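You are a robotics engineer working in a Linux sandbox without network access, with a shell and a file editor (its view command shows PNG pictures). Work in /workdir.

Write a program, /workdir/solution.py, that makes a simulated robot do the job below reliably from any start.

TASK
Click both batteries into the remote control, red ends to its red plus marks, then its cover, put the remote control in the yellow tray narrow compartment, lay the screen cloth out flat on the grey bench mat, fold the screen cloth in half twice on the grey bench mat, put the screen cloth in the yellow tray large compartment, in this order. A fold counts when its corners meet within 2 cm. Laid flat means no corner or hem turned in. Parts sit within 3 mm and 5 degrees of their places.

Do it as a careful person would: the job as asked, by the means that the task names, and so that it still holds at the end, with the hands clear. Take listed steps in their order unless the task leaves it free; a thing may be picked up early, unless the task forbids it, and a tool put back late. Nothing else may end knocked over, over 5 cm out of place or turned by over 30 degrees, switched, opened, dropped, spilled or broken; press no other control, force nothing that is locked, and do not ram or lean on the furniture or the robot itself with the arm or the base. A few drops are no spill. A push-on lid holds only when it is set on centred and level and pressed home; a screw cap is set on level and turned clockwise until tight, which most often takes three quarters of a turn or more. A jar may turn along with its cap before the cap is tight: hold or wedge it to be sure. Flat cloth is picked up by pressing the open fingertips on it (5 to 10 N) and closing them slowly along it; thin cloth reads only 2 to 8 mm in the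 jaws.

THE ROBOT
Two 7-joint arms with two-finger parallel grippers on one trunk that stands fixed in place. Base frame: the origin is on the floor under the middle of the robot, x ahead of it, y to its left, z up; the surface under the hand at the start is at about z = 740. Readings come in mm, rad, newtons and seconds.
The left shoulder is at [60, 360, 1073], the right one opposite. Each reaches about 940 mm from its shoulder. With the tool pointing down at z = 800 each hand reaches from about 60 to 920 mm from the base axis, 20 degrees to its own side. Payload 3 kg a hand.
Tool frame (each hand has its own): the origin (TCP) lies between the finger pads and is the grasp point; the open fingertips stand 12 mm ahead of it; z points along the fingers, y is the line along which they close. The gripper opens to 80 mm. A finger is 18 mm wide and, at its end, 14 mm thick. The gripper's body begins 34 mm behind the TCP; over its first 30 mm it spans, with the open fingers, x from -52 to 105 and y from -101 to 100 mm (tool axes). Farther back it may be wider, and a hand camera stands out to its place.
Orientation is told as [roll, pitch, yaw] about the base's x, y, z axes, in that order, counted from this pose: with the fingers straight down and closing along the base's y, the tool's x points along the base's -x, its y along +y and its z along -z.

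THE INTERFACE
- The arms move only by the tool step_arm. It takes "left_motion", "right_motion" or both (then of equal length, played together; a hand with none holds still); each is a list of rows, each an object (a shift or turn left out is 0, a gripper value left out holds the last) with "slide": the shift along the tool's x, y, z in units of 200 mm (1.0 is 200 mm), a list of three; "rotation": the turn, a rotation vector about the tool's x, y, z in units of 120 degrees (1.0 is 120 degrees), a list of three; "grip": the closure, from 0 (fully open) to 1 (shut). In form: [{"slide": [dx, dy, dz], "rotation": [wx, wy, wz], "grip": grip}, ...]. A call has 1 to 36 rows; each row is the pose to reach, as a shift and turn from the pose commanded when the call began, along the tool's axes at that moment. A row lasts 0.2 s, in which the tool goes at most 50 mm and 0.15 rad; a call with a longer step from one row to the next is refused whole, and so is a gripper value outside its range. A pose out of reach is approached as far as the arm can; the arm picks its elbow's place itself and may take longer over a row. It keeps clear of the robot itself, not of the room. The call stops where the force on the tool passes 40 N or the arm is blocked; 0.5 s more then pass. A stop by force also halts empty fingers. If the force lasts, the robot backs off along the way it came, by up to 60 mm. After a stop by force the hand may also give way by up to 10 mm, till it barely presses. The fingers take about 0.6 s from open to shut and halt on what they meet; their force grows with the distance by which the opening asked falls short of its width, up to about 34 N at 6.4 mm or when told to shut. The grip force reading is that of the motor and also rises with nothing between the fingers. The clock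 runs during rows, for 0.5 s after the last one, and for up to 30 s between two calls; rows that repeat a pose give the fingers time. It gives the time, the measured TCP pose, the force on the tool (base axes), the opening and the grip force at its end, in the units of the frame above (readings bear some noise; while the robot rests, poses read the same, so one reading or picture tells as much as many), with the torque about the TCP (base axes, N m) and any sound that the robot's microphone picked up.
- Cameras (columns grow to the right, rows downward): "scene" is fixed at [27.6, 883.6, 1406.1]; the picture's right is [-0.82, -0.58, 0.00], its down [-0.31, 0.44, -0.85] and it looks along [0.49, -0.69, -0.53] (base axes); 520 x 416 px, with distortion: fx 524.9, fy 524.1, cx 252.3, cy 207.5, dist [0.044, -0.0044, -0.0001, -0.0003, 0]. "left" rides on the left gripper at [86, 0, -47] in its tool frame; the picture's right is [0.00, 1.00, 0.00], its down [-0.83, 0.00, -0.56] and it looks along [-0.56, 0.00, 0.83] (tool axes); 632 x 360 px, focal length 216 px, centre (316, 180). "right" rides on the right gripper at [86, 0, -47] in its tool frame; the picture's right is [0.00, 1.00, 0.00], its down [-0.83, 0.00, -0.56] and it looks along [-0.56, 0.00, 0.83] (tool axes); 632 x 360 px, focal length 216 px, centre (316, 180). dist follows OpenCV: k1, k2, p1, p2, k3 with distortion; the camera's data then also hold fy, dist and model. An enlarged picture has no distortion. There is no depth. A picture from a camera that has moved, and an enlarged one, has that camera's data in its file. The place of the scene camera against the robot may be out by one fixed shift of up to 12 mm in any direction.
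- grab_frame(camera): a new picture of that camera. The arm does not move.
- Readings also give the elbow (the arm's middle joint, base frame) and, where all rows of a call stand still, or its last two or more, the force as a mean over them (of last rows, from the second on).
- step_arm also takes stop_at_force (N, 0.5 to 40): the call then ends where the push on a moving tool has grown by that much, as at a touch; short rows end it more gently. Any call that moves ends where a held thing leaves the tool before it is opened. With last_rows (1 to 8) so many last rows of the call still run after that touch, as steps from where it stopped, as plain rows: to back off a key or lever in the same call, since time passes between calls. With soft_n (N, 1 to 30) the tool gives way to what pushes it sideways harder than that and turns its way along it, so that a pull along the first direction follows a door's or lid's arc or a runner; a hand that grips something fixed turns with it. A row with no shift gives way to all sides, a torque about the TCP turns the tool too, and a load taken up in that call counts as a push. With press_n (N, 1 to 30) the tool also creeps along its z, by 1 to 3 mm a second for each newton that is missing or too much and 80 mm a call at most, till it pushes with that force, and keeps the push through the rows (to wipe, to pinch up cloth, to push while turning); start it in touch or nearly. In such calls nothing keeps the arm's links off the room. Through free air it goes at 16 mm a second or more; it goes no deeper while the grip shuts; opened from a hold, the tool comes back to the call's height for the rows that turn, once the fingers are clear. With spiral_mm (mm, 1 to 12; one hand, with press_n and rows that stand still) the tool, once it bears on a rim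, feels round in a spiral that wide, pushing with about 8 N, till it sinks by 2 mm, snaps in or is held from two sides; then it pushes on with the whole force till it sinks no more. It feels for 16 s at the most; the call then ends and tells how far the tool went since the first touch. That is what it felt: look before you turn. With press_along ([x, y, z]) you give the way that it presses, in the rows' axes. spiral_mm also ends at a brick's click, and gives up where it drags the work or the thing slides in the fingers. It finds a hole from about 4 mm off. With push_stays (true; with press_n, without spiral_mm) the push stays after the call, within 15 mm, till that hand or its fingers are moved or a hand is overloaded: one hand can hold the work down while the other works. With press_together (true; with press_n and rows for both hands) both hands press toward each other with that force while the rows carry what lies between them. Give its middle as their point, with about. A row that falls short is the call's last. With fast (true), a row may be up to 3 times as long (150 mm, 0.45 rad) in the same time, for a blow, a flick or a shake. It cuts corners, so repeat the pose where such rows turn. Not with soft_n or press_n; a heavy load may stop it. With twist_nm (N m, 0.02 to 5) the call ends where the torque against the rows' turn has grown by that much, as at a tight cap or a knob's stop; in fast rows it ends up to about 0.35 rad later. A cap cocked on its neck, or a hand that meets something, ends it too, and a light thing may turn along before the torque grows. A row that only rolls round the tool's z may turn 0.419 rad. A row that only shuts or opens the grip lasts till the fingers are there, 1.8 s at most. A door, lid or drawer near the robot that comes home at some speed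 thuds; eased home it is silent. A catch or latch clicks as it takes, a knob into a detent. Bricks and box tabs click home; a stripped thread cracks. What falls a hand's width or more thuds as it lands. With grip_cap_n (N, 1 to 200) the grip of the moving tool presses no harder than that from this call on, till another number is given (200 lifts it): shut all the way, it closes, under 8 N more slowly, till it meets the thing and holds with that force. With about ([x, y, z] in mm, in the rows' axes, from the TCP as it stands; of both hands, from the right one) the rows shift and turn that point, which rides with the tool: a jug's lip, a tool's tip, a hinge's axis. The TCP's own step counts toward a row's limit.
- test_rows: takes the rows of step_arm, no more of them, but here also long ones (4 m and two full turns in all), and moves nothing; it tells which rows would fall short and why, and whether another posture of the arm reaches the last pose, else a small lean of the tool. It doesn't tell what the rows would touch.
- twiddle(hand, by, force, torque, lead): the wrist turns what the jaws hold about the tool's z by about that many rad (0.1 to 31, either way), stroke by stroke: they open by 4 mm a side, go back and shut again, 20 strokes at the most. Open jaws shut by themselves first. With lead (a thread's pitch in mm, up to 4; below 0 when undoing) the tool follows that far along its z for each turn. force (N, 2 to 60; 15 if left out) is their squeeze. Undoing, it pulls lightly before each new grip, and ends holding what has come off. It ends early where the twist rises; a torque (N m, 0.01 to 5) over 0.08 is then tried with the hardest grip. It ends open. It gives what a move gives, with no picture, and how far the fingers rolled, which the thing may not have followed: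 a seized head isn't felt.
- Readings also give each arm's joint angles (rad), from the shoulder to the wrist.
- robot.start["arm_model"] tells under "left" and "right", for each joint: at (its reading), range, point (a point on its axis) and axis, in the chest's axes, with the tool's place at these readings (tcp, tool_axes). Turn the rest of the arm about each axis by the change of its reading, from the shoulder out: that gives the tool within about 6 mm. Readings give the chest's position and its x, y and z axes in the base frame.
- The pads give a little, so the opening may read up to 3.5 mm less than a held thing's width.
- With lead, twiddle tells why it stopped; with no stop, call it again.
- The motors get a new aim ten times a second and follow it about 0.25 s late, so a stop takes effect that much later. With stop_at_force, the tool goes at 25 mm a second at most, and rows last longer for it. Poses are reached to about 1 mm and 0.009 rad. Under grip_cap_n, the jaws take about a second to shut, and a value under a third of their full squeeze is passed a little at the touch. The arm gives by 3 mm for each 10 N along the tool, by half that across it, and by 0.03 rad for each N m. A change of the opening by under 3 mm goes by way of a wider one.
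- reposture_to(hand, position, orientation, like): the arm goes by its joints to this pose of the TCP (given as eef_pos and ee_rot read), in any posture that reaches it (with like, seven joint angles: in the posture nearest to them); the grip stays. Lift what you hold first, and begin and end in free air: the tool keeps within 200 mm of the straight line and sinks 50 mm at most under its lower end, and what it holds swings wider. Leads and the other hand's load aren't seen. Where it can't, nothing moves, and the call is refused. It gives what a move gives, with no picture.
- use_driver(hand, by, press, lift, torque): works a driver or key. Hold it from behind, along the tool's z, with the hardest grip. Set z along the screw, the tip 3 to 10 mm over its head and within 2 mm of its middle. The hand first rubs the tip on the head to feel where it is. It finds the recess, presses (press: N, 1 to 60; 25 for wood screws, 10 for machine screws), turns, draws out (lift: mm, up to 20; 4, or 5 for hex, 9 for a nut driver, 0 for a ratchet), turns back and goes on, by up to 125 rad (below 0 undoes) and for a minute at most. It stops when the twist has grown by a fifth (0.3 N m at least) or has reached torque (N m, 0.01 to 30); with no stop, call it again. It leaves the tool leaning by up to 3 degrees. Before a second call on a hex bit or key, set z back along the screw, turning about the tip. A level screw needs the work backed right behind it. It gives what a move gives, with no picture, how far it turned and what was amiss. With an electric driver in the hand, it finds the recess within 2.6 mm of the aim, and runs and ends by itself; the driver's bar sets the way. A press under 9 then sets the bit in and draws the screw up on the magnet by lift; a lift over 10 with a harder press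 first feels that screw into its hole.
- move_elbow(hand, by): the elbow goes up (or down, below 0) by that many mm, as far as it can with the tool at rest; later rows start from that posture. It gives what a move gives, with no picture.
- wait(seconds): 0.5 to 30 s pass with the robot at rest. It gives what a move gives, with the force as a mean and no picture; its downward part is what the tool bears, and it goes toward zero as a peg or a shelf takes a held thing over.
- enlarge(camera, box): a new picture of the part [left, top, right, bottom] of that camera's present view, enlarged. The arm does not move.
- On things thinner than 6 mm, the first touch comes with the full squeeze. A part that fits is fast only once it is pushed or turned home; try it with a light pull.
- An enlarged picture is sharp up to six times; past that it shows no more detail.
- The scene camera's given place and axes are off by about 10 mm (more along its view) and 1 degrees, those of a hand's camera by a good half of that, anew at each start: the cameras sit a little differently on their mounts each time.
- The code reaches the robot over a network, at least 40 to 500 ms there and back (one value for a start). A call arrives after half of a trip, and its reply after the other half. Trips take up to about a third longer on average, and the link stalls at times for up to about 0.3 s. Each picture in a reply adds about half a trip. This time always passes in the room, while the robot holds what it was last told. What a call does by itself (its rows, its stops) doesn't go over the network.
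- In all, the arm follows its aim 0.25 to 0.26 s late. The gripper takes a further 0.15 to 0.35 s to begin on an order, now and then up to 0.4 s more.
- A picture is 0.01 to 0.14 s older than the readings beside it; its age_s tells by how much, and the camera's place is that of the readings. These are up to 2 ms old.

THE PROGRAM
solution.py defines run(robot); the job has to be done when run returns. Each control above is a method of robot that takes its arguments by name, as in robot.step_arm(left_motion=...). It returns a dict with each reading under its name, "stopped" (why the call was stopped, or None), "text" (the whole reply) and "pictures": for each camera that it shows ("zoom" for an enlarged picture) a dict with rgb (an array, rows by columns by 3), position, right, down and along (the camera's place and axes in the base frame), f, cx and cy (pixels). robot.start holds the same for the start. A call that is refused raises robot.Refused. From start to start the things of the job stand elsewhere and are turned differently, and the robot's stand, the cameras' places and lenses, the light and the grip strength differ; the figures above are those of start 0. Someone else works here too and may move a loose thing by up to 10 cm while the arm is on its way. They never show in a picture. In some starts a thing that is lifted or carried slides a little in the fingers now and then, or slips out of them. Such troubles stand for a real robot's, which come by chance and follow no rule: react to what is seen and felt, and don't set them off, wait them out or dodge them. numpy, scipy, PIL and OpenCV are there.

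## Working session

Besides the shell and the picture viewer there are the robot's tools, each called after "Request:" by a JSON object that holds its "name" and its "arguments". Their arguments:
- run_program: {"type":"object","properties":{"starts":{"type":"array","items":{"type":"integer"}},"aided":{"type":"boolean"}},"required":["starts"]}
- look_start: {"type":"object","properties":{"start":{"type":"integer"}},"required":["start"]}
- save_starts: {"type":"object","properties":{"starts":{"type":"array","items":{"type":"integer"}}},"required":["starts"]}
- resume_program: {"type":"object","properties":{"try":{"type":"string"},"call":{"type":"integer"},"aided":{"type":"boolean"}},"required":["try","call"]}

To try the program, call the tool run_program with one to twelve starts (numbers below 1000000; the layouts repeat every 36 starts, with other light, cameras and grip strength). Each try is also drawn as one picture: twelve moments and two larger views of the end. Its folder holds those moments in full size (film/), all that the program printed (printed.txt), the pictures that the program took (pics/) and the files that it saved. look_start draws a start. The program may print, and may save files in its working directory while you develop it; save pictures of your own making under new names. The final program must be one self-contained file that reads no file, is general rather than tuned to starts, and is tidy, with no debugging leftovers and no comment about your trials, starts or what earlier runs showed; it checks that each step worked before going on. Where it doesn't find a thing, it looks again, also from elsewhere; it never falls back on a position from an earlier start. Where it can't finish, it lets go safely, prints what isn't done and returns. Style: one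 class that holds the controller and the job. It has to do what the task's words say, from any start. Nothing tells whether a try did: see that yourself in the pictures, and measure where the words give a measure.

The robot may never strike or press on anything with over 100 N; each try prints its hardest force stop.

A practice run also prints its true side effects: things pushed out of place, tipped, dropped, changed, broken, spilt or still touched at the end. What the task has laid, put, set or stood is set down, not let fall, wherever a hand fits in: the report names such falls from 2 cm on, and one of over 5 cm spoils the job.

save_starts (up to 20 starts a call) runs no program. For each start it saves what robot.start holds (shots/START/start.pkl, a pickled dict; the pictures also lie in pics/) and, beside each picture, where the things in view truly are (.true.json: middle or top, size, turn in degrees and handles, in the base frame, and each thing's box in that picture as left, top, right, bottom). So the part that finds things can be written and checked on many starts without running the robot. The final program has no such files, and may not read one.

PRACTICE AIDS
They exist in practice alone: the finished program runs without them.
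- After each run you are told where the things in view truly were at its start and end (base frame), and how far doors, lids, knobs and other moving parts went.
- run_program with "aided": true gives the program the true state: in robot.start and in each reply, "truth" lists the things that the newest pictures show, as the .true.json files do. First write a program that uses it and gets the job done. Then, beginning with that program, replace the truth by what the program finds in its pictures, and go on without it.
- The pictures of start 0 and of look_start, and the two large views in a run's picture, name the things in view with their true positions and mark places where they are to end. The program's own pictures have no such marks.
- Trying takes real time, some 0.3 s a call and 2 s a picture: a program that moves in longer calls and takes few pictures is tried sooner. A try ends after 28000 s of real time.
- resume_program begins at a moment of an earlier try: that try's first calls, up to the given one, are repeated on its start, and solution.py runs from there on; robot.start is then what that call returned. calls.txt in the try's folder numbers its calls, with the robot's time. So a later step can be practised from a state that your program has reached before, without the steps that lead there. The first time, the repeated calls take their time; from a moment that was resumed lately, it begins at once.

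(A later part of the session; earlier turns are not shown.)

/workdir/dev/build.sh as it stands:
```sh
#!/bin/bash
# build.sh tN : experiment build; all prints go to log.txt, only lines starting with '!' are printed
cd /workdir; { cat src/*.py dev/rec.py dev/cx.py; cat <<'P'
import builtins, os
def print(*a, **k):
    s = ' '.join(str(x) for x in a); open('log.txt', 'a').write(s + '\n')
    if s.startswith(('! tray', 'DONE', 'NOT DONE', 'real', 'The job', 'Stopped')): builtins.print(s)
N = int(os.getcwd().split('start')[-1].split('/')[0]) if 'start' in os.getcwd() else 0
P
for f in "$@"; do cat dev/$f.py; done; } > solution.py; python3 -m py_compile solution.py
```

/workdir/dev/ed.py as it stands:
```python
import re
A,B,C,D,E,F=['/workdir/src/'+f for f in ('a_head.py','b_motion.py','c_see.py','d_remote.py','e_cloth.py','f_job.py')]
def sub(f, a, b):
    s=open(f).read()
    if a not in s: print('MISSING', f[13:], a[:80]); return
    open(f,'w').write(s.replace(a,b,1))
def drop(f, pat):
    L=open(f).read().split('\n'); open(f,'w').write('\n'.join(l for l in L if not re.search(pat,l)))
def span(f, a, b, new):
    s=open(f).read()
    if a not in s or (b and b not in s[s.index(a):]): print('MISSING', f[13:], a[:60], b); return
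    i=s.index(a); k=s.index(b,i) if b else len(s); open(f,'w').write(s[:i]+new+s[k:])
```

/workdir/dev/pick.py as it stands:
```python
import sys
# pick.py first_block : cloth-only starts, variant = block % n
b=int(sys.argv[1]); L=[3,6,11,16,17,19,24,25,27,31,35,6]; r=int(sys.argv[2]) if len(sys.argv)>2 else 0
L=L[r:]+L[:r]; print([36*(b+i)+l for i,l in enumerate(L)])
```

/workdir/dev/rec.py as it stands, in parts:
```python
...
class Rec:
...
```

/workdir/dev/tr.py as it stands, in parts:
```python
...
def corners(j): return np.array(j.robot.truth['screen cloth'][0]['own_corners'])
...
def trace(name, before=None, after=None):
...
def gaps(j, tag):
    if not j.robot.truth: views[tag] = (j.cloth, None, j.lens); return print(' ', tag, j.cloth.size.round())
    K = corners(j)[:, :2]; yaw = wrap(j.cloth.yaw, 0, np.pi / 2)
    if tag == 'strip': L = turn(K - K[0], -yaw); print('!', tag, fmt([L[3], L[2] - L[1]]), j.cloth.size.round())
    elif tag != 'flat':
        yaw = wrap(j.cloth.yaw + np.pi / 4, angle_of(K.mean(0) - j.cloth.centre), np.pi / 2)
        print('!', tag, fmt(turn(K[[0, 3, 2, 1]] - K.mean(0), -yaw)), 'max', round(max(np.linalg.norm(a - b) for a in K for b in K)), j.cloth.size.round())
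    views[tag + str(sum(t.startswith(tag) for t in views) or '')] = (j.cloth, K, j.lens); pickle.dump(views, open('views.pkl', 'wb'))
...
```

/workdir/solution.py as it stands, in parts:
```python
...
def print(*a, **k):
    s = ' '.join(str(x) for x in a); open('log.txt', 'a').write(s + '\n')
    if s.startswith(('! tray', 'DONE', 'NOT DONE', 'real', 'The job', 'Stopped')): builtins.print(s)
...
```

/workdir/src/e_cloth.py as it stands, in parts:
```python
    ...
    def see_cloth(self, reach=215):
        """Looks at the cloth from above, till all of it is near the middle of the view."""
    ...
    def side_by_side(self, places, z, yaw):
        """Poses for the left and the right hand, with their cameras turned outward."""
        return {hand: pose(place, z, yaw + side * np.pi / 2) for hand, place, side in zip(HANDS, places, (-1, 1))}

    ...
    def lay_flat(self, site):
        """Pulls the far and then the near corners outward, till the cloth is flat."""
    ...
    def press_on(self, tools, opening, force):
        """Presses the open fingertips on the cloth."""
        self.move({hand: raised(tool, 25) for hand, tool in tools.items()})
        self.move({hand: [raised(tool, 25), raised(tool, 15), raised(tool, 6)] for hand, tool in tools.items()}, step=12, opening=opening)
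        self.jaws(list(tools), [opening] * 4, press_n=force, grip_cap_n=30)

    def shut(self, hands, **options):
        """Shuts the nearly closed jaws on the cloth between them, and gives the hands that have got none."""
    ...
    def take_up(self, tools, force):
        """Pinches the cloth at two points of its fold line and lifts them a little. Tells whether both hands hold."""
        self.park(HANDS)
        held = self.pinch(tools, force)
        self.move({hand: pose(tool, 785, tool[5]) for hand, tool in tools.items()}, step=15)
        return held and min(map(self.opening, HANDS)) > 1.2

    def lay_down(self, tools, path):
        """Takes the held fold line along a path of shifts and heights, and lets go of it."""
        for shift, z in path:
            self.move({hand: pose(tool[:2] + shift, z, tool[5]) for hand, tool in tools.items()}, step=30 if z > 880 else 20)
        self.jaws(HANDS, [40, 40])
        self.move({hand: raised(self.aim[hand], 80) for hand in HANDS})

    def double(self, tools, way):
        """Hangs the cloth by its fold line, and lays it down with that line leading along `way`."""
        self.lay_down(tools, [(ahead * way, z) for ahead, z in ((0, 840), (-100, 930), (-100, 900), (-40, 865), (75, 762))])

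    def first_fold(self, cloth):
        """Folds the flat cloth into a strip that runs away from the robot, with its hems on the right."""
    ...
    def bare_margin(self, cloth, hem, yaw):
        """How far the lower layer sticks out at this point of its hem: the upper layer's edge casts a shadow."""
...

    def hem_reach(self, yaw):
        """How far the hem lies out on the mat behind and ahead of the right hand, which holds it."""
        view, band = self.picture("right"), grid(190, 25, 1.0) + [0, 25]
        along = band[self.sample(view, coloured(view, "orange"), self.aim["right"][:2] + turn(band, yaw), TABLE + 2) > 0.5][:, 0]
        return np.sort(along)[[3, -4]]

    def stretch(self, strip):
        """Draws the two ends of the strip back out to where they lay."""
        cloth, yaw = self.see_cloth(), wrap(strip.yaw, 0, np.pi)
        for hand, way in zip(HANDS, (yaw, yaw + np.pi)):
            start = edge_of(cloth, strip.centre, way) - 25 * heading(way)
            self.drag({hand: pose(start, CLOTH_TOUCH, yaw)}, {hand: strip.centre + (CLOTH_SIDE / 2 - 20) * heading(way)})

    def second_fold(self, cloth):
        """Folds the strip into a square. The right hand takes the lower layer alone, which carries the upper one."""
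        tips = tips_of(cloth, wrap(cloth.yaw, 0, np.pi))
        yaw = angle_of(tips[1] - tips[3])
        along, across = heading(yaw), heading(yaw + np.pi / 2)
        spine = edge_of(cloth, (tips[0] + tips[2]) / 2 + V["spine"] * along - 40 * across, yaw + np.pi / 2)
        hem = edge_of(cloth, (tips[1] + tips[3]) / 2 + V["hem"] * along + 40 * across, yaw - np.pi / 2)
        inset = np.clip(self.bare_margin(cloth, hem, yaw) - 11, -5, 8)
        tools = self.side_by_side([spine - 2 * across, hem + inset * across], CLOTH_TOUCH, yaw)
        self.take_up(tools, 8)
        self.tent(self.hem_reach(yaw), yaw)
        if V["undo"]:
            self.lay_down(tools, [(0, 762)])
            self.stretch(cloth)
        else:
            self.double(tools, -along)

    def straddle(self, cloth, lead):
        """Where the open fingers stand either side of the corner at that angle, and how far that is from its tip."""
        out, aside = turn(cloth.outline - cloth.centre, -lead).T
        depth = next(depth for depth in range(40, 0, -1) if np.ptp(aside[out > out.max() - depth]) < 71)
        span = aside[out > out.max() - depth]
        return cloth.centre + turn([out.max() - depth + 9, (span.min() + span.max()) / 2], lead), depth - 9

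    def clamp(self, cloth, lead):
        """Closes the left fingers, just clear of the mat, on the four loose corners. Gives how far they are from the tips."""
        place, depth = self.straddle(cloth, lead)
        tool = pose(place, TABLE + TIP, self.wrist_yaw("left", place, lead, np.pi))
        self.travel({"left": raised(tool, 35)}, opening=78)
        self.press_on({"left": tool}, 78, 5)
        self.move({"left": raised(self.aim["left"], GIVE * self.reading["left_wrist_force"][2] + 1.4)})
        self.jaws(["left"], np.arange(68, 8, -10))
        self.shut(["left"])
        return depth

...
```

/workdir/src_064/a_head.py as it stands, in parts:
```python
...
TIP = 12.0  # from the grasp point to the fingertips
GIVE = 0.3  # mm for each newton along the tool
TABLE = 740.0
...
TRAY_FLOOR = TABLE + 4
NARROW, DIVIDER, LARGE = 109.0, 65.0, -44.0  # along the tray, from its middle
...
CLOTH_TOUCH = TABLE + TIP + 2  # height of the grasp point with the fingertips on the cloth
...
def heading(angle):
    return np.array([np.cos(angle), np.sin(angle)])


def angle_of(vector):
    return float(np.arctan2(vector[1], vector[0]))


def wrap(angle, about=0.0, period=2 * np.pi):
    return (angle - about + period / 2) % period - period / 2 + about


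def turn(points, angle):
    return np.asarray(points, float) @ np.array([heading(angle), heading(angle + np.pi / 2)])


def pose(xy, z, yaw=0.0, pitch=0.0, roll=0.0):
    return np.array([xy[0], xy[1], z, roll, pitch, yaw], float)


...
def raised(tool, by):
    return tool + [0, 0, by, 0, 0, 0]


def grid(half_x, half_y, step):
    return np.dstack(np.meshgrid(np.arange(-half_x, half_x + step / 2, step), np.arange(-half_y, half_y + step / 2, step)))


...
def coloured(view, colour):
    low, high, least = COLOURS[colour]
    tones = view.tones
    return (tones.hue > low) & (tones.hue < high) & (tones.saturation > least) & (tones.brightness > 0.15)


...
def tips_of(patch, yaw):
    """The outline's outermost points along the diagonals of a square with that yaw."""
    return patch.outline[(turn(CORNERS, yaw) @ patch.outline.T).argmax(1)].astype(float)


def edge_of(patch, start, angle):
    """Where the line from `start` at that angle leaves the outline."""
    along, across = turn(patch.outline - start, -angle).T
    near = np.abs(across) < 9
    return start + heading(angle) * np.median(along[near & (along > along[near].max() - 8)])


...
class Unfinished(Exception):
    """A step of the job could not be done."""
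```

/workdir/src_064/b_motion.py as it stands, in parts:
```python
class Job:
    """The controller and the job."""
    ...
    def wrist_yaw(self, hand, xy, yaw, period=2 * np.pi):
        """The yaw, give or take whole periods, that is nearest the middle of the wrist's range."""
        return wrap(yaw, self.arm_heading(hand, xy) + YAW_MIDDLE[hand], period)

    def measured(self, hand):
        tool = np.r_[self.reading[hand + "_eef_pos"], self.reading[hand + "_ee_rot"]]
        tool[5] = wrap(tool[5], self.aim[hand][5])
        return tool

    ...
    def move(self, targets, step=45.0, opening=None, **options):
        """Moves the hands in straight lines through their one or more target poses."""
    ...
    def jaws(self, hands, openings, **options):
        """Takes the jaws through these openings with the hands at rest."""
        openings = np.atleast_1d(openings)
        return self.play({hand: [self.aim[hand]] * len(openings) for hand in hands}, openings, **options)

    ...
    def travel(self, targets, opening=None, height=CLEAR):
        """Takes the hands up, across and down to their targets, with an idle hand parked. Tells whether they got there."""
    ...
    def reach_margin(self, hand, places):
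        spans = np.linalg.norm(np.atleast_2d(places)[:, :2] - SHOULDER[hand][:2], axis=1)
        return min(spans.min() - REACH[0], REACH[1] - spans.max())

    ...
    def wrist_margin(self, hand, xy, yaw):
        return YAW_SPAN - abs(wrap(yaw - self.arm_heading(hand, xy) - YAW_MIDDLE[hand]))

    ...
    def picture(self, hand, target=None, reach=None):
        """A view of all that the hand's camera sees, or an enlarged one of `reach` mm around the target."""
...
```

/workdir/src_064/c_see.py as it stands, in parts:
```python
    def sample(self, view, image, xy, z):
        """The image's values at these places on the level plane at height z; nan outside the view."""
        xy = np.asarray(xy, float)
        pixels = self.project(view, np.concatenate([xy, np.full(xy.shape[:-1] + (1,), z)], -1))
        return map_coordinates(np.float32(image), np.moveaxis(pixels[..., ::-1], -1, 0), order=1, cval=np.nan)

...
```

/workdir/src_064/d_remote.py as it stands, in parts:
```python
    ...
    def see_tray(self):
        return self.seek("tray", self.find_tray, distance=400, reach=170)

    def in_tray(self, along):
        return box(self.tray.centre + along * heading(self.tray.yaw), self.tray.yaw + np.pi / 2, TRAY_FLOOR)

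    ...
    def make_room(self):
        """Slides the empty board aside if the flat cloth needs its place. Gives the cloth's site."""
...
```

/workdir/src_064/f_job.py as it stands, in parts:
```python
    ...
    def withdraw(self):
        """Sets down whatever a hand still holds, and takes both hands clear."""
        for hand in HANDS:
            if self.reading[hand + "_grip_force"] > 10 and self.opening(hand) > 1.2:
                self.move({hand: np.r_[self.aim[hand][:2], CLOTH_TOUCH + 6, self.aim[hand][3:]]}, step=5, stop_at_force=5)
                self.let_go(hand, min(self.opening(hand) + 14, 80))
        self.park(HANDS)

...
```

```bash
cd /workdir && cat > /tmp/e.py <<'E'
exec(open('/workdir/dev/ed.py').read())
span(E,'    def hem_reach','    def stretch','''    def overhang(self, hand, yaw):
        """How much farther the strip's edge runs ahead of the hand that holds it than behind it."""
        view, band = self.picture(hand), grid(190, 25, 1.0) + [0, 25 if hand == "right" else -25]
        along = band[self.sample(view, coloured(view, "orange"), self.aim[hand][:2] + turn(band, yaw), TABLE + 2) > 0.5][:, 0]
        return np.sort(along)[[3, -4]].sum() if len(along) > 100 else np.nan

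''')
span(E,'    def second_fold','    def straddle','''    def second_fold(self):
        """Folds the strip into a square. The right hand takes the lower layer alone, which carries the upper one."""
        for attempt in range(4):
            strip = self.see_cloth()
            tips = tips_of(strip, wrap(strip.yaw, 0, np.pi))
            yaw = angle_of(tips[1] - tips[3])
            along, across = heading(yaw), heading(yaw + np.pi / 2)
            spine = edge_of(strip, (tips[0] + tips[2]) / 2 + (6 if attempt else 7) * along - 40 * across, yaw + np.pi / 2)
            hem = edge_of(strip, (tips[1] + tips[3]) / 2 + 6 * along + 40 * across, yaw - np.pi / 2)
            inset = np.clip(self.bare_margin(strip, hem, yaw) - 11, -5, 8)
            tools = self.side_by_side([spine - 2 * across, hem + inset * across], CLOTH_TOUCH, yaw)
            if self.take_up(tools, 8) and -29 < self.overhang("right", yaw) < -4:
                self.double(tools, -along)
                self.lead = yaw - np.pi / 4
                return
            self.lay_down(tools, [(0, 762)])
            self.stretch(strip)
        raise Unfinished("the folded strip cannot be taken up by its middle")

''')
span(E,'    def clamp',None,'''    def clamp(self, floor):
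        """Closes the left fingers, just clear of the floor, on the four loose corners. Gives how far they are from the tips."""
        cloth = self.see_cloth(140)
        self.lead = wrap(cloth.yaw + np.pi / 4, self.lead, np.pi / 2)
        place, depth = self.straddle(cloth, self.lead)
        tool = pose(place, floor + TIP, self.wrist_yaw("left", place, self.lead, np.pi))
        self.travel({"left": raised(tool, 35)}, opening=78)
        self.press_on({"left": tool}, 78, 5)
        self.move({"left": raised(self.aim["left"], GIVE * self.reading["left_wrist_force"][2] + 1.4)})
        self.jaws(["left"], np.arange(68, 8, -10))
        self.shut(["left"])
        return depth

    def smooth(self, floor, strokes):
        """Lets go of the corner, and flattens the ridge behind it by opening the fingers on it."""
        grip = self.aim["left"].copy()
        self.jaws(["left"], [16, 28, 40, 44, 44])
        self.move({"left": raised(grip, 55)}, step=15)
        self.peek("free")
        for behind, start, end in strokes:
            tool = pose(grip[:2] - behind * heading(self.lead), floor + TIP + 2, grip[5])
            self.move({"left": [raised(tool, 58)] * 4}, opening=start)
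            self.move({"left": tool}, step=10, stop_at_force=4)
            self.jaws(["left"], np.linspace(start, end, 1 + (end - start) // 10), press_n=3)
            self.move({"left": raised(tool, 58)}, step=15)
            self.peek("s%d" % behind)

    def square_up(self, floor):
        """Squeezes the four loose corners together, and lets the layers settle under them."""
        self.clamp(floor)
        self.move({"left": raised(self.aim["left"], 5)})
        self.smooth(floor, [(14, 8, 36)])

    def carry_cloth(self, floor):
        """Hangs the cloth by its four loose corners, and lays it along a diagonal of the large compartment."""
        def merit(end):
            places = goal.centre + np.outer([10, 85], heading(end))
            wrist = min(self.wrist_margin(hand, place, grip[5] + end - self.lead) for place in places)
            return min(self.reach_margin(hand, places), 200 * wrist - 20, 40) - abs(wrap(end - self.lead))

        hand, goal = "left", self.in_tray(LARGE)
        depth = self.clamp(floor)
        grip = self.aim[hand].copy()
        end = max(goal.yaw + np.pi / 4 + np.arange(4) * np.pi / 2, key=merit)
        rest = goal.centre + (103 - depth) * heading(end)
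        yaw = self.wrist_yaw(hand, rest, grip[5] + end - self.lead)
        self.move({hand: [pose(grip[:2] - back * heading(self.lead), z, grip[5]) for back, z in ((0, 780), (50, 880), (70, 935))]}, step=20)
        self.move({hand: [pose(rest - back * heading(end), z, yaw) for back, z in ((70, 935), (70, 870), (0, 763))]}, step=18)
        self.cloth, self.lead = goal, end
        self.smooth(TRAY_FLOOR, V["strokes"])

    def fold_cloth(self):
        site = self.make_room()
        self.first_fold(self.lay_flat(site))
        self.second_fold()
        self.square_up(TABLE)

    def stow_cloth(self):
        self.see_tray()
        for floor, V["strokes"] in zip((TABLE, TRAY_FLOOR), V["all"]):
            self.carry_cloth(floor)
            self.square_up(TRAY_FLOOR)
''')
E
python3 /tmp/e.py
cat > dev/v5.py <<'E'
v = N // 36 % 12
S = [[(70, 20, 78), (12, 6, 36)], [(42, 16, 60)], [(95, 26, 78), (42, 12, 50)]]
V = dict(txt=0, all=[S[v % 3], S[(v + 1) % 3]])
def tent(j, r, hand, yaw):
    if hand == 'left': return
    K = corners(j)[[0, 3, 2, 1]]
    return '%.0f L %.0f K %s' % (r, j.overhang('left', yaw), turn(K[:, :2] - j.aim['right'][:2], -yaw)[:, 0].round().astype(int).tolist())
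trace('overhang', after=tent)
def peek(j, tag):
    t = j.measured('left'); j.robot.enlarge(camera='scene', box=[0, 0, 520, 416]); K = corners(j)[[0, 3, 2, 1]]; c = j.robot.truth['screen cloth'][0]
    g = lambda K: round(max(np.linalg.norm(a - b) for a in K for b in K))
    print('  peek', len(j.robot.log) - 1, tag, ' '.join('(%d %d %d)' % tuple(k) for k in np.round(np.c_[turn(K[:, :2] - K[:, :2].mean(0), -j.lead), K[:, 2] - K[:, 2].min()])), '%d/%d' % (g(K[:, :2]), g(K)), 'top', int(c['top_z']), c['lies_open'])
Job.peek = peek
trace('straddle', before=lambda j, *a: gaps(j, 'q'))
trace('bare_margin', before=lambda j, *a: gaps(j, 'strip'))
def run(robot):
    j = Job(Rec(robot)); print('V', V)
    for step in (j.survey, j.fold_cloth, j.stow_cloth):
        try: step()
        except Unfinished as e: print('NOT DONE', e)
    j.withdraw()
E
sed -i "/^trace('second_fold'/d; /^trace('carry_cloth'/d; /^trace('stow_cloth'/d" dev/tr.py
dev/build.sh tr v5; python3 dev/pick.py 144
```

```text
[5187, 5226, 5267, 5308, 5345, 5383, 5424, 5461, 5499, 5539, 5579, 5586]
```

```bash
cd /workdir && sed -i "s/j.robot.enlarge(camera='scene', box=\[0, 0, 520, 416\])/scene(j, np.r_[t[:2] - 50 * heading(j.lead), 770], 170)/" dev/v5.py && dev/build.sh tr v5 && python3 -m pyflakes solution.py 2>/dev/null | grep -v "unused\|redefin" | head
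```

```text
(no output)
```

Request:
{"name": "run_program", "arguments": {"starts": [5187,5226,5267,5308,5345,5383,5424,5461,5499,5539,5579,5586], "aided": true}}

```text
start 5187: the program ran to its end; ended at 379 s after 205 calls; force stops 1, the hardest at 40 N; side effects: none; picture: runs/069_start5187/film.png
truly, at the start (base frame, mm): remote control middle [483.0, -230.0, 761.0], turned -173.0 degrees; battery middle [416.0, -173.0, 755.0], turned -173.0 degrees; battery middle [412.0, -137.0, 755.0], turned 7.0 degrees; battery cover middle [523.0, -142.0, 757.0], turned -179.0 degrees; yellow tray narrow compartment top [622.0, 398.0, 744.0], turned -90.0 degrees; screen cloth middle [527.0, 87.0, 753.0], its own corners [[438.0, -42.0, 741.0], [642.0, 8.0, 741.0], [612.0, 203.0, 744.0], [399.0, 156.0, 742.0]], 43% lying open; grey bench mat top [480.0, 111.0, 740.0], turned 0.0 degrees; yellow tray large compartment top [468.0, 398.0, 744.0], turned -90.0 degrees; remote board middle [478.0, -188.0, 745.0], turned 97.0 degrees; red loom middle [570.0, -436.0, 743.0]; yellow tray middle [513.0, 398.0, 752.0], turned -90.0 degrees; red plug middle [547.0, -518.0, 745.0], turned -85.0 degrees; yellow loom middle [670.0, -436.0, 743.0]; red plug middle [593.0, -518.0, 745.0], turned -95.0 degrees
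truly, at the end (base frame, mm): remote control middle [483.0, -230.0, 761.0], turned -173.0 degrees; battery middle [416.0, -173.0, 755.0], turned -173.0 degrees; battery middle [412.0, -137.0, 755.0], turned 7.0 degrees; battery cover middle [523.0, -142.0, 757.0], turned -179.0 degrees; yellow tray narrow compartment top [624.0, 399.0, 744.0], turned -90.0 degrees; screen cloth middle [494.0, 405.0, 754.0], its own corners [[574.0, 348.0, 745.0], [474.0, 377.0, 771.0], [575.0, 338.0, 746.0], [564.0, 336.0, 750.0]], 23% lying open; grey bench mat top [480.0, 111.0, 740.0], turned 0.0 degrees; yellow tray large compartment top [471.0, 399.0, 744.0], turned -90.0 degrees; pilot bulb middle [550.0, 610.0, 765.0], turned -90.0 degrees; red plug middle [547.0, -518.0, 745.0], turned -85.0 degrees; control knob middle [595.0, 610.0, 756.0], turned -40.0 degrees; red plug middle [593.0, -518.0, 745.0], turned -95.0 degrees; fuse cap middle [647.0, 620.0, 761.0], turned -90.0 degrees; fittings board middle [625.0, 655.0, 750.0], turned -90.0 degrees; yellow tray middle [515.0, 399.0, 752.0], turned -90.0 degrees; red loom middle [570.0, -436.0, 743.0]

start 5226: the program ran to its end; ended at 411 s after 214 calls; force stops 1, the hardest at 40 N; side effects: none; picture: runs/069_start5226/film.png
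truly, at the start (base frame, mm): remote control middle [396.0, -265.0, 761.0], turned 91.0 degrees; battery middle [460.0, -205.0, 755.0], turned 91.0 degrees; battery middle [496.0, -204.0, 755.0], turned -89.0 degrees; battery cover middle [478.0, -315.0, 757.0], turned 85.0 degrees; yellow tray narrow compartment top [565.0, 399.0, 744.0], turned -105.0 degrees; screen cloth middle [483.0, 176.0, 753.0], its own corners [[363.0, 74.0, 741.0], [574.0, 70.0, 741.0], [595.0, 266.0, 743.0], [377.0, 276.0, 742.0]], 43% lying open; grey bench mat top [480.0, 160.0, 740.0], turned 0.0 degrees; yellow tray large compartment top [417.0, 439.0, 744.0], turned -105.0 degrees; red loom middle [570.0, -386.0, 743.0]; remote board middle [438.0, -265.0, 745.0], turned 1.0 degrees; yellow loom middle [670.0, -386.0, 743.0]; red plug middle [547.0, -468.0, 745.0], turned -85.0 degrees; red plug middle [593.0, -468.0, 745.0], turned -95.0 degrees; yellow plug middle [647.0, -468.0, 745.0], turned -76.0 degrees; yellow plug middle [693.0, -468.0, 745.0], turned -109.0 degrees; yellow tray middle [460.0, 428.0, 752.0], turned -105.0 degrees
truly, at the end (base frame, mm): remote control middle [396.0, -265.0, 761.0], turned 91.0 degrees; battery middle [460.0, -205.0, 755.0], turned 91.0 degrees; battery middle [496.0, -204.0, 755.0], turned -89.0 degrees; battery cover middle [478.0, -315.0, 757.0], turned 85.0 degrees; yellow tray narrow compartment top [567.0, 401.0, 744.0], turned -105.0 degrees; screen cloth middle [442.0, 457.0, 755.0], its own corners [[490.0, 364.0, 745.0], [487.0, 370.0, 752.0], [485.0, 371.0, 750.0], [495.0, 378.0, 745.0]], 23% lying open; grey bench mat top [480.0, 160.0, 740.0], turned 0.0 degrees; pilot bulb middle [550.0, 660.0, 765.0], turned -90.0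 degrees; yellow tray middle [461.0, 429.0, 752.0], turned -105.0 degrees; control knob middle [595.0, 660.0, 756.0], turned -40.0 degrees; red plug middle [547.0, -468.0, 745.0], turned -85.0 degrees; red plug middle [593.0, -468.0, 745.0], turned -95.0 degrees; fuse cap middle [647.0, 670.0, 761.0], turned -90.0 degrees; fittings board middle [625.0, 705.0, 750.0], turned -90.0 degrees; screening can middle [700.0, 657.0, 778.0], turned -90.0 degrees; red loom middle [570.0, -386.0, 743.0]

start 5267: the program ran to its end; ended at 466 s after 214 calls; force stops 0; side effects: none; picture: runs/069_start5267/film.png
truly, at the start (base frame, mm): remote control middle [374.0, -143.0, 761.0], turned -8.0 degrees; battery middle [425.0, -215.0, 755.0], turned -8.0 degrees; battery middle [420.0, -250.0, 755.0], turned 172.0 degrees; battery cover middle [313.0, -217.0, 757.0], turned -14.0 degrees; yellow tray narrow compartment top [600.0, 436.0, 744.0], turned -86.0 degrees; screen cloth middle [495.0, 66.0, 753.0], its own corners [[377.0, -38.0, 741.0], [588.0, -39.0, 741.0], [605.0, 158.0, 744.0], [387.0, 164.0, 742.0]], 43% lying open; grey bench mat top [480.0, 111.0, 740.0], turned 0.0 degrees; yellow tray large compartment top [447.0, 425.0, 744.0], turned -86.0 degrees; red loom middle [570.0, -436.0, 743.0]; remote board middle [368.0, -184.0, 745.0], turned -98.0 degrees; yellow loom middle [670.0, -436.0, 743.0]; red plug middle [547.0, -518.0, 745.0], turned -85.0 degrees; red plug middle [593.0, -518.0, 745.0], turned -95.0 degrees; yellow plug middle [647.0, -518.0, 745.0], turned -76.0 degrees; yellow plug middle [693.0, -518.0, 745.0], turned -109.0 degrees
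truly, at the end (base frame, mm): remote control middle [374.0, -143.0, 761.0], turned -8.0 degrees; battery middle [425.0, -215.0, 755.0], turned -8.0 degrees; battery middle [420.0, -250.0, 755.0], turned 172.0 degrees; battery cover middle [313.0, -217.0, 757.0], turned -14.0 degrees; yellow tray narrow compartment top [600.0, 436.0, 744.0], turned -86.0 degrees; screen cloth middle [428.0, 414.0, 754.0], its own corners [[502.0, 331.0, 745.0], [494.0, 337.0, 751.0], [489.0, 337.0, 750.0], [493.0, 338.0, 747.0]], 24% lying open; grey bench mat top [480.0, 111.0, 740.0], turned 0.0 degrees; yellow tray large compartment top [447.0, 425.0, 744.0], turned -86.0 degrees; pilot bulb middle [550.0, 610.0, 765.0], turned -90.0 degrees; red plug middle [547.0, -518.0, 745.0], turned -85.0 degrees; control knob middle [595.0, 610.0, 756.0], turned -40.0 degrees; control knob middle [597.0, 655.0, 756.0], turned -125.0 degrees; yellow tray middle [491.0, 428.0, 752.0], turned -86.0 degrees; red plug middle [593.0, -518.0, 745.0], turned -95.0 degrees; smoothing capacitor middle [647.0, 685.0, 778.0], turned -90.0 degrees; fuse cap middle [647.0, 620.0, 761.0], turned -90.0 degrees

start 5308: the program ran to its end; ended at 422 s after 210 calls; force stops 1, the hardest at 40 N; side effects: none; picture: runs/069_start5308/film.png
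truly, at the start (base frame, mm): remote control middle [453.0, -298.0, 761.0], turned -89.0 degrees; battery middle [389.0, -359.0, 755.0], turned -89.0 degrees; battery middle [353.0, -360.0, 755.0], turned 91.0 degrees; battery cover middle [370.0, -249.0, 757.0], turned -95.0 degrees; yellow tray narrow compartment top [642.0, 380.0, 744.0], turned -102.0 degrees; screen cloth middle [537.0, 122.0, 753.0], its own corners [[411.0, 29.0, 741.0], [620.0, 9.0, 741.0], [655.0, 204.0, 743.0], [439.0, 229.0, 742.0]], 43% lying open; grey bench mat top [480.0, 111.0, 740.0], turned 0.0 degrees; yellow tray large compartment top [492.0, 413.0, 744.0], turned -102.0 degrees; red loom middle [570.0, -436.0, 743.0]; red plug middle [547.0, -518.0, 745.0], turned -85.0 degrees; remote board middle [411.0, -299.0, 745.0], turned -179.0 degrees; red plug middle [593.0, -518.0, 745.0], turned -95.0 degrees; yellow loom middle [670.0, -436.0, 743.0]; yellow plug middle [647.0, -518.0, 745.0], turned -76.0 degrees; yellow plug middle [693.0, -518.0, 745.0], turned -109.0 degrees; yellow tray middle [536.0, 403.0, 752.0], turned -102.0 degrees
truly, at the end (base frame, mm): remote control middle [453.0, -298.0, 761.0], turned -89.0 degrees; battery middle [389.0, -359.0, 755.0], turned -89.0 degrees; battery middle [353.0, -360.0, 755.0], turned 91.0 degrees; battery cover middle [370.0, -249.0, 757.0], turned -95.0 degrees; yellow tray narrow compartment top [642.0, 380.0, 744.0], turned -102.0 degrees; screen cloth middle [484.0, 410.0, 755.0], its own corners [[533.0, 330.0, 745.0], [537.0, 314.0, 745.0], [527.0, 317.0, 745.0], [527.0, 328.0, 745.0]], 23% lying open; grey bench mat top [480.0, 111.0, 740.0], turned 0.0 degrees; yellow tray large compartment top [492.0, 413.0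, 744.0], turned -102.0 degrees; red plug middle [547.0, -518.0, 745.0], turned -85.0 degrees; control knob middle [597.0, 655.0, 756.0], turned -125.0 degrees; control knob middle [595.0, 700.0, 756.0], turned -70.0 degrees; red plug middle [593.0, -518.0, 745.0], turned -95.0 degrees; smoothing capacitor middle [647.0, 685.0, 778.0], turned -90.0 degrees; fuse cap middle [647.0, 620.0, 761.0], turned -90.0 degrees; fittings board middle [625.0, 655.0, 750.0], turned -90.0 degrees; red loom middle [570.0, -436.0, 743.0]

start 5345: the program ran to its end; ended at 440 s after 238 calls; force stops 2, the hardest at 40 N; side effects: home tray was pushed out of place; picture: runs/069_start5345/film.png
truly, at the start (base frame, mm): remote control middle [503.0, -124.0, 761.0], turned 12.0 degrees; battery middle [576.0, -175.0, 755.0], turned 12.0 degrees; battery middle [583.0, -210.0, 755.0], turned -168.0 degrees; battery cover middle [471.0, -214.0, 757.0], turned 6.0 degrees; yellow tray narrow compartment top [573.0, 455.0, 744.0], turned -108.0 degrees; screen cloth middle [520.0, 158.0, 753.0], its own corners [[434.0, 27.0, 741.0], [637.0, 82.0, 741.0], [602.0, 276.0, 744.0], [390.0, 224.0, 742.0]], 43% lying open; grey bench mat top [480.0, 210.0, 740.0], turned 0.0 degrees; yellow tray large compartment top [427.0, 501.0, 744.0], turned -108.0 degrees; remote board middle [512.0, -165.0, 745.0], turned -78.0 degrees; red loom middle [570.0, -336.0, 743.0]; yellow loom middle [670.0, -336.0, 743.0]; red plug middle [547.0, -418.0, 745.0], turned -85.0 degrees; red plug middle [593.0, -418.0, 745.0], turned -95.0 degrees
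truly, at the end (base frame, mm): remote control middle [503.0, -124.0, 761.0], turned 12.0 degrees; battery middle [576.0, -175.0, 755.0], turned 12.0 degrees; battery middle [583.0, -210.0, 755.0], turned -168.0 degrees; battery cover middle [471.0, -214.0, 757.0], turned 6.0 degrees; yellow tray narrow compartment top [578.0, 329.0, 744.0], turned -149.0 degrees; screen cloth middle [437.0, 476.0, 759.0], its own corners [[425.0, 403.0, 752.0], [424.0, 385.0, 746.0], [429.0, 387.0, 745.0], [420.0, 404.0, 749.0]], 19% lying open; grey bench mat top [480.0, 210.0, 740.0], turned 0.0 degrees; yellow tray large compartment top [499.0, 460.0, 744.0], turned -149.0 degrees; pilot bulb middle [550.0, 710.0, 765.0], turned -90.0 degrees; control knob middle [595.0, 710.0, 756.0], turned -40.0 degrees; yellow tray middle [522.0, 422.0, 752.0], turned -149.0 degrees; red plug middle [547.0, -418.0, 745.0], turned -85.0 degrees; control knob middle [597.0, 755.0, 756.0], turned -125.0 degrees; fuse cap middle [647.0, 720.0, 761.0], turned -90.0 degrees; red plug middle [593.0, -418.0, 745.0], turned -95.0 degrees; control knob middle [595.0, 800.0, 756.0], turned -70.0 degrees

start 5383: the program ran to its end; ended at 490 s after 224 calls; force stops 2, the hardest at 40 N; side effects: none; picture: runs/069_start5383/film.png
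truly, at the start (base frame, mm): remote control middle [487.0, -283.0, 761.0], turned 162.0 degrees; battery middle [451.0, -203.0, 755.0], turned 162.0 degrees; battery middle [462.0, -169.0, 755.0], turned -18.0 degrees; battery cover middle [560.0, -221.0, 757.0], turned 156.0 degrees; yellow tray narrow compartment top [640.0, 424.0, 744.0], turned -73.0 degrees; screen cloth middle [456.0, 85.0, 753.0], its own corners [[388.0, -57.0, 741.0], [583.0, 24.0, 741.0], [522.0, 212.0, 743.0], [319.0, 133.0, 742.0]], 43% lying open; grey bench mat top [480.0, 111.0, 740.0], turned 0.0 degrees; yellow tray large compartment top [493.0, 378.0, 744.0], turned -73.0 degrees; remote board middle [500.0, -243.0, 745.0], turned 72.0 degrees; red loom middle [570.0, -436.0, 743.0]; yellow loom middle [670.0, -436.0, 743.0]; red plug middle [547.0, -518.0, 745.0], turned -85.0 degrees; red plug middle [593.0, -518.0, 745.0], turned -95.0 degrees; yellow plug middle [647.0, -518.0, 745.0], turned -76.0 degrees; yellow plug middle [693.0, -518.0, 745.0], turned -109.0 degrees; yellow tray middle [536.0, 391.0, 752.0], turned -73.0 degrees
truly, at the end (base frame, mm): remote control middle [487.0, -283.0, 761.0], turned 162.0 degrees; battery middle [451.0, -203.0, 755.0], turned 162.0 degrees; battery middle [462.0, -169.0, 755.0], turned -18.0 degrees; battery cover middle [560.0, -221.0, 757.0], turned 156.0 degrees; screen cloth middle [486.0, 372.0, 752.0], its own corners [[579.0, 319.0, 745.0], [577.0, 326.0, 755.0], [577.0, 325.0, 748.0], [577.0, 331.0, 747.0]], 24% lying open; grey bench mat top [480.0, 111.0, 740.0], turned 0.0 degrees; yellow tray large compartment top [494.0, 379.0, 744.0], turned -73.0 degrees; red plug middle [547.0, -518.0, 745.0], turned -85.0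 degrees; red plug middle [593.0, -518.0, 745.0], turned -95.0 degrees; fuse cap middle [647.0, 620.0, 761.0], turned -90.0 degrees; fittings board middle [625.0, 655.0, 750.0], turned -90.0 degrees; red loom middle [570.0, -436.0, 743.0]; yellow tray middle [536.0, 392.0, 752.0], turned -73.0 degrees; yellow plug middle [647.0, -518.0, 745.0], turned -76.0 degrees; screening can middle [700.0, 607.0, 778.0], turned -90.0 degrees; screening can middle [700.0, 655.0, 778.0], turned -90.0 degrees

start 5424: the program ran to its end; ended at 438 s after 207 calls; force stops 3, the hardest at 40 N; side effects: home tray was pushed out of place; picture: runs/069_start5424/film.png
truly, at the start (base frame, mm): remote control middle [476.0, -255.0, 761.0], turned -164.0 degrees; battery middle [400.0, -210.0, 755.0], turned -164.0 degrees; battery middle [390.0, -175.0, 755.0], turned 16.0 degrees; battery cover middle [501.0, -162.0, 757.0], turned -170.0 degrees; yellow tray narrow compartment top [651.0, 422.0, 744.0], turned -82.0 degrees; screen cloth middle [471.0, 96.0, 753.0], its own corners [[372.0, -26.0, 741.0], [580.0, 7.0, 741.0], [565.0, 205.0, 743.0], [349.0, 175.0, 742.0]], 43% lying open; grey bench mat top [480.0, 111.0, 740.0], turned 0.0 degrees; yellow tray large compartment top [499.0, 400.0, 744.0], turned -82.0 degrees; remote board middle [464.0, -215.0, 745.0], turned 106.0 degrees; red loom middle [570.0, -436.0, 743.0]; yellow loom middle [670.0, -436.0, 743.0]; red plug middle [547.0, -518.0, 745.0], turned -85.0 degrees; red plug middle [593.0, -518.0, 745.0], turned -95.0 degrees; yellow plug middle [647.0, -518.0, 745.0], turned -76.0 degrees; yellow tray middle [544.0, 406.0, 752.0], turned -82.0 degrees
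truly, at the end (base frame, mm): remote control middle [476.0, -255.0, 761.0], turned -164.0 degrees; battery middle [400.0, -210.0, 755.0], turned -164.0 degrees; battery middle [390.0, -175.0, 755.0], turned 16.0 degrees; battery cover middle [501.0, -162.0, 757.0], turned -170.0 degrees; yellow tray narrow compartment top [702.0, 357.0, 744.0], turned -112.0 degrees; screen cloth middle [515.0, 399.0, 756.0], its own corners [[547.0, 314.0, 753.0], [535.0, 309.0, 769.0], [537.0, 318.0, 753.0], [526.0, 302.0, 775.0]], 23% lying open; yellow tray large compartment top [560.0, 414.0, 744.0], turned -112.0 degrees; pilot bulb middle [550.0, 610.0, 765.0], turned -90.0 degrees; red plug middle [547.0, -518.0, 745.0], turned -85.0 degrees; control knob middle [595.0, 610.0, 756.0], turned -40.0 degrees; control knob middle [597.0, 655.0, 756.0], turned -125.0 degrees; control knob middle [595.0, 700.0, 756.0], turned -70.0 degrees; red plug middle [593.0, -518.0, 745.0], turned -95.0 degrees; smoothing capacitor middle [647.0, 685.0, 778.0], turned -90.0 degrees; fuse cap middle [647.0, 620.0, 761.0], turned -90.0 degrees; fittings board middle [625.0, 655.0, 750.0], turned -90.0 degrees

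start 5461: the program ran to its end; ended at 371 s after 205 calls; force stops 0; side effects: none; picture: runs/069_start5461/film.png
truly, at the start (base frame, mm): remote control middle [434.0, -270.0, 761.0], turned 153.0 degrees; battery middle [410.0, -185.0, 755.0], turned 153.0 degrees; battery middle [426.0, -153.0, 755.0], turned -27.0 degrees; battery cover middle [516.0, -219.0, 757.0], turned 147.0 degrees; yellow tray narrow compartment top [562.0, 429.0, 744.0], turned -83.0 degrees; screen cloth middle [503.0, 58.0, 753.0], its own corners [[430.0, -82.0, 741.0], [627.0, -7.0, 741.0], [572.0, 183.0, 744.0], [367.0, 110.0, 742.0]], 43% lying open; grey bench mat top [480.0, 111.0, 740.0], turned 0.0 degrees; yellow tray large compartment top [410.0, 409.0, 744.0], turned -83.0 degrees; remote board middle [453.0, -232.0, 745.0], turned 63.0 degrees; red loom middle [570.0, -436.0, 743.0]; yellow loom middle [670.0, -436.0, 743.0]; red plug middle [547.0, -518.0, 745.0], turned -85.0 degrees; red plug middle [593.0, -518.0, 745.0], turned -95.0 degrees; yellow plug middle [647.0, -518.0, 745.0], turned -76.0 degrees; yellow plug middle [693.0, -518.0, 745.0], turned -109.0 degrees
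truly, at the end (base frame, mm): remote control middle [434.0, -270.0, 761.0], turned 153.0 degrees; battery middle [410.0, -185.0, 755.0], turned 153.0 degrees; battery middle [426.0, -153.0, 755.0], turned -27.0 degrees; battery cover middle [516.0, -219.0, 757.0], turned 147.0 degrees; yellow tray narrow compartment top [562.0, 429.0, 744.0], turned -83.0 degrees; screen cloth middle [405.0, 415.0, 752.0], its own corners [[472.0, 337.0, 745.0], [467.0, 330.0, 749.0], [468.0, 329.0, 746.0], [473.0, 340.0, 746.0]], 25% lying open; grey bench mat top [480.0, 111.0, 740.0], turned 0.0 degrees; yellow tray large compartment top [410.0, 409.0, 744.0], turned -83.0 degrees; pilot bulb middle [550.0, 610.0, 765.0], turned -90.0 degrees; cartridge fuse middle [550.0, 700.0, 764.0], turned -90.0 degrees; red plug middle [547.0, -518.0, 745.0], turned -85.0 degrees; control knob middle [595.0, 610.0, 756.0], turned -40.0 degrees; control knob middle [597.0, 655.0, 756.0], turned -125.0 degrees; yellow tray middle [454.0, 415.0, 752.0], turned -83.0 degrees; control knob middle [595.0, 700.0, 756.0], turned -70.0 degrees; red plug middle [593.0, -518.0, 745.0], turned -95.0 degrees

start 5499: the program ran to its end; ended at 366 s after 222 calls; force stops 0; side effects: none; picture: runs/069_start5499/film.png
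truly, at the start (base frame, mm): remote control middle [380.0, -349.0, 761.0], turned 174.0 degrees; battery middle [327.0, -279.0, 755.0], turned 174.0 degrees; battery middle [331.0, -243.0, 755.0], turned -6.0 degrees; battery cover middle [439.0, -273.0, 757.0], turned 168.0 degrees; yellow tray narrow compartment top [678.0, 380.0, 744.0], turned -88.0 degrees; screen cloth middle [538.0, 107.0, 753.0], its own corners [[428.0, -6.0, 741.0], [638.0, 8.0, 741.0], [641.0, 206.0, 744.0], [423.0, 196.0, 742.0]], 42% lying open; grey bench mat top [480.0, 111.0, 740.0], turned 0.0 degrees; yellow tray large compartment top [524.0, 375.0, 744.0], turned -88.0 degrees; remote board middle [384.0, -308.0, 745.0], turned 84.0 degrees; red loom middle [570.0, -436.0, 743.0]; red plug middle [547.0, -518.0, 745.0], turned -85.0 degrees; red plug middle [593.0, -518.0, 745.0], turned -95.0 degrees; yellow loom middle [670.0, -436.0, 743.0]; yellow plug middle [647.0, -518.0, 745.0], turned -76.0 degrees; yellow plug middle [693.0, -518.0, 745.0], turned -109.0 degrees; yellow tray middle [569.0, 376.0, 752.0], turned -88.0 degrees
truly, at the end (base frame, mm): remote control middle [380.0, -349.0, 761.0], turned 174.0 degrees; battery middle [327.0, -279.0, 755.0], turned 174.0 degrees; battery middle [331.0, -243.0, 755.0], turned -6.0 degrees; battery cover middle [439.0, -273.0, 757.0], turned 168.0 degrees; yellow tray narrow compartment top [678.0, 379.0, 744.0], turned -88.0 degrees; screen cloth middle [547.0, 401.0, 752.0], its own corners [[633.0, 334.0, 745.0], [626.0, 343.0, 753.0], [630.0, 347.0, 751.0], [632.0, 348.0, 747.0]], 24% lying open; grey bench mat top [480.0, 111.0, 740.0], turned 0.0 degrees; yellow tray large compartment top [525.0, 375.0, 744.0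], turned -88.0 degrees; red plug middle [547.0, -518.0, 745.0], turned -85.0 degrees; red plug middle [593.0, -518.0, 745.0], turned -95.0 degrees; fuse cap middle [647.0, 620.0, 761.0], turned -90.0 degrees; fittings board middle [625.0, 655.0, 750.0], turned -90.0 degrees; red loom middle [570.0, -436.0, 743.0]; yellow plug middle [647.0, -518.0, 745.0], turned -76.0 degrees; screening can middle [700.0, 607.0, 778.0], turned -90.0 degrees; screening can middle [700.0, 655.0, 778.0], turned -90.0 degrees

start 5539: the program ran to its end; ended at 475 s after 226 calls; force stops 6, the hardest at 40 N; side effects: none; picture: runs/069_start5539/film.png
truly, at the start (base frame, mm): remote control middle [446.0, -407.0, 761.0], turned -122.0 degrees; battery middle [360.0, -424.0, 755.0], turned -122.0 degrees; battery middle [329.0, -404.0, 755.0], turned 58.0 degrees; battery cover middle [404.0, -321.0, 757.0], turned -128.0 degrees; yellow tray narrow compartment top [628.0, 348.0, 744.0], turned -70.0 degrees; screen cloth middle [531.0, -23.0, 753.0], its own corners [[419.0, -133.0, 741.0], [629.0, -123.0, 741.0], [636.0, 75.0, 744.0], [418.0, 70.0, 742.0]], 44% lying open; grey bench mat top [480.0, 10.0, 740.0], turned 0.0 degrees; remote board middle [411.0, -385.0, 745.0], turned 148.0 degrees; red loom middle [570.0, -536.0, 743.0]; red plug middle [547.0, -618.0, 745.0], turned -85.0 degrees; red plug middle [593.0, -618.0, 745.0], turned -95.0 degrees
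truly, at the end (base frame, mm): remote control middle [446.0, -407.0, 761.0], turned -122.0 degrees; battery middle [360.0, -424.0, 755.0], turned -122.0 degrees; battery middle [329.0, -404.0, 755.0], turned 58.0 degrees; battery cover middle [404.0, -321.0, 757.0], turned -128.0 degrees; yellow tray narrow compartment top [629.0, 350.0, 744.0], turned -69.0 degrees; screen cloth middle [485.0, 300.0, 755.0], its own corners [[562.0, 264.0, 745.0], [577.0, 251.0, 748.0], [581.0, 238.0, 749.0], [558.0, 275.0, 746.0]], 24% lying open; grey bench mat top [480.0, 10.0, 740.0], turned 0.0 degrees; yellow tray large compartment top [485.0, 296.0, 744.0], turned -69.0 degrees; pilot bulb middle [550.0, 510.0, 765.0], turned -90.0 degrees; red plug middle [547.0, -618.0, 745.0], turned -85.0 degrees; control knob middle [595.0, 600.0, 756.0], turned -70.0 degrees; control knob middle [597.0, 555.0, 756.0], turned -125.0 degrees; red loom middle [570.0, -536.0, 743.0]; red plug middle [593.0, -618.0, 745.0], turned -95.0 degrees; control knob middle [595.0, 510.0, 756.0], turned -40.0 degrees; smoothing capacitor middle [647.0, 585.0, 778.0], turned -90.0 degrees

start 5579: the program ran to its end; ended at 517 s after 221 calls; force stops 0; side effects: none; picture: runs/069_start5579/film.png
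truly, at the start (base frame, mm): remote control middle [456.0, -308.0, 761.0], turned -165.0 degrees; battery middle [381.0, -260.0, 755.0], turned -165.0 degrees; battery middle [372.0, -225.0, 755.0], turned 15.0 degrees; battery cover middle [483.0, -216.0, 757.0], turned -171.0 degrees; yellow tray narrow compartment top [591.0, 453.0, 744.0], turned -87.0 degrees; screen cloth middle [539.0, 72.0, 753.0], its own corners [[446.0, -55.0, 741.0], [652.0, -11.0, 741.0], [627.0, 186.0, 744.0], [413.0, 145.0, 742.0]], 43% lying open; grey bench mat top [480.0, 111.0, 740.0], turned 0.0 degrees; yellow tray large compartment top [438.0, 446.0, 744.0], turned -87.0 degrees; red loom middle [570.0, -436.0, 743.0]; yellow loom middle [670.0, -436.0, 743.0]; remote board middle [445.0, -267.0, 745.0], turned 105.0 degrees; red plug middle [547.0, -518.0, 745.0], turned -85.0 degrees; red plug middle [593.0, -518.0, 745.0], turned -95.0 degrees; yellow plug middle [647.0, -518.0, 745.0], turned -76.0 degrees; yellow plug middle [693.0, -518.0, 745.0], turned -109.0 degrees
truly, at the end (base frame, mm): remote control middle [456.0, -308.0, 761.0], turned -165.0 degrees; battery middle [381.0, -260.0, 755.0], turned -165.0 degrees; battery middle [372.0, -225.0, 755.0], turned 15.0 degrees; battery cover middle [483.0, -216.0, 757.0], turned -171.0 degrees; yellow tray narrow compartment top [591.0, 453.0, 744.0], turned -87.0 degrees; screen cloth middle [433.0, 446.0, 755.0], its own corners [[498.0, 385.0, 746.0], [513.0, 368.0, 746.0], [509.0, 371.0, 745.0], [492.0, 384.0, 746.0]], 22% lying open; grey bench mat top [480.0, 111.0, 740.0], turned 0.0 degrees; yellow tray large compartment top [438.0, 446.0, 744.0], turned -87.0 degrees; pilot bulb middle [550.0, 610.0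, 765.0], turned -90.0 degrees; red plug middle [547.0, -518.0, 745.0], turned -85.0 degrees; yellow tray middle [482.0, 448.0, 752.0], turned -87.0 degrees; control knob middle [595.0, 610.0, 756.0], turned -40.0 degrees; control knob middle [597.0, 655.0, 756.0], turned -125.0 degrees; red plug middle [593.0, -518.0, 745.0], turned -95.0 degrees; smoothing capacitor middle [647.0, 685.0, 778.0], turned -90.0 degrees; fuse cap middle [647.0, 620.0, 761.0], turned -90.0 degrees

start 5586: the program ran to its end; ended at 436 s after 234 calls; force stops 1, the hardest at 40 N; side effects: home tray was pushed out of place; picture: runs/069_start5586/film.png
truly, at the start (base frame, mm): remote control middle [396.0, -265.0, 761.0], turned 91.0 degrees; battery middle [460.0, -205.0, 755.0], turned 91.0 degrees; battery middle [496.0, -204.0, 755.0], turned -89.0 degrees; battery cover middle [478.0, -315.0, 757.0], turned 85.0 degrees; yellow tray narrow compartment top [565.0, 399.0, 744.0], turned -105.0 degrees; screen cloth middle [483.0, 176.0, 753.0], its own corners [[363.0, 74.0, 741.0], [574.0, 70.0, 741.0], [595.0, 266.0, 743.0], [377.0, 276.0, 742.0]], 43% lying open; grey bench mat top [480.0, 160.0, 740.0], turned 0.0 degrees; yellow tray large compartment top [417.0, 439.0, 744.0], turned -105.0 degrees; remote board middle [438.0, -265.0, 745.0], turned 1.0 degrees; red loom middle [570.0, -386.0, 743.0]; yellow loom middle [670.0, -386.0, 743.0]; red plug middle [547.0, -468.0, 745.0], turned -85.0 degrees; red plug middle [593.0, -468.0, 745.0], turned -95.0 degrees; yellow plug middle [647.0, -468.0, 745.0], turned -76.0 degrees; yellow plug middle [693.0, -468.0, 745.0], turned -109.0 degrees; yellow tray middle [460.0, 428.0, 752.0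], turned -105.0 degrees
truly, at the end (base frame, mm): remote control middle [396.0, -265.0, 761.0], turned 91.0 degrees; battery middle [460.0, -205.0, 755.0], turned 91.0 degrees; battery middle [496.0, -204.0, 755.0], turned -89.0 degrees; battery cover middle [478.0, -315.0, 757.0], turned 85.0 degrees; yellow tray narrow compartment top [576.0, 285.0, 744.0], turned -141.0 degrees; screen cloth middle [429.0, 411.0, 756.0], its own corners [[411.0, 328.0, 751.0], [378.0, 323.0, 754.0], [403.0, 334.0, 750.0], [401.0, 338.0, 747.0]], 23% lying open; yellow tray large compartment top [480.0, 404.0, 744.0], turned -141.0 degrees; control knob middle [595.0, 660.0, 756.0], turned -40.0 degrees; red plug middle [547.0, -468.0, 745.0], turned -85.0 degrees; red plug middle [593.0, -468.0, 745.0], turned -95.0 degrees; fuse cap middle [647.0, 670.0, 761.0], turned -90.0 degrees; fittings board middle [625.0, 705.0, 750.0], turned -90.0 degrees; yellow tray middle [508.0, 370.0, 752.0], turned -141.0 degrees; screening can middle [700.0, 657.0, 778.0], turned -90.0 degrees; red loom middle [570.0, -386.0, 743.0]; yellow plug middle [647.0, -468.0, 745.0], turned -76.0 degrees
```

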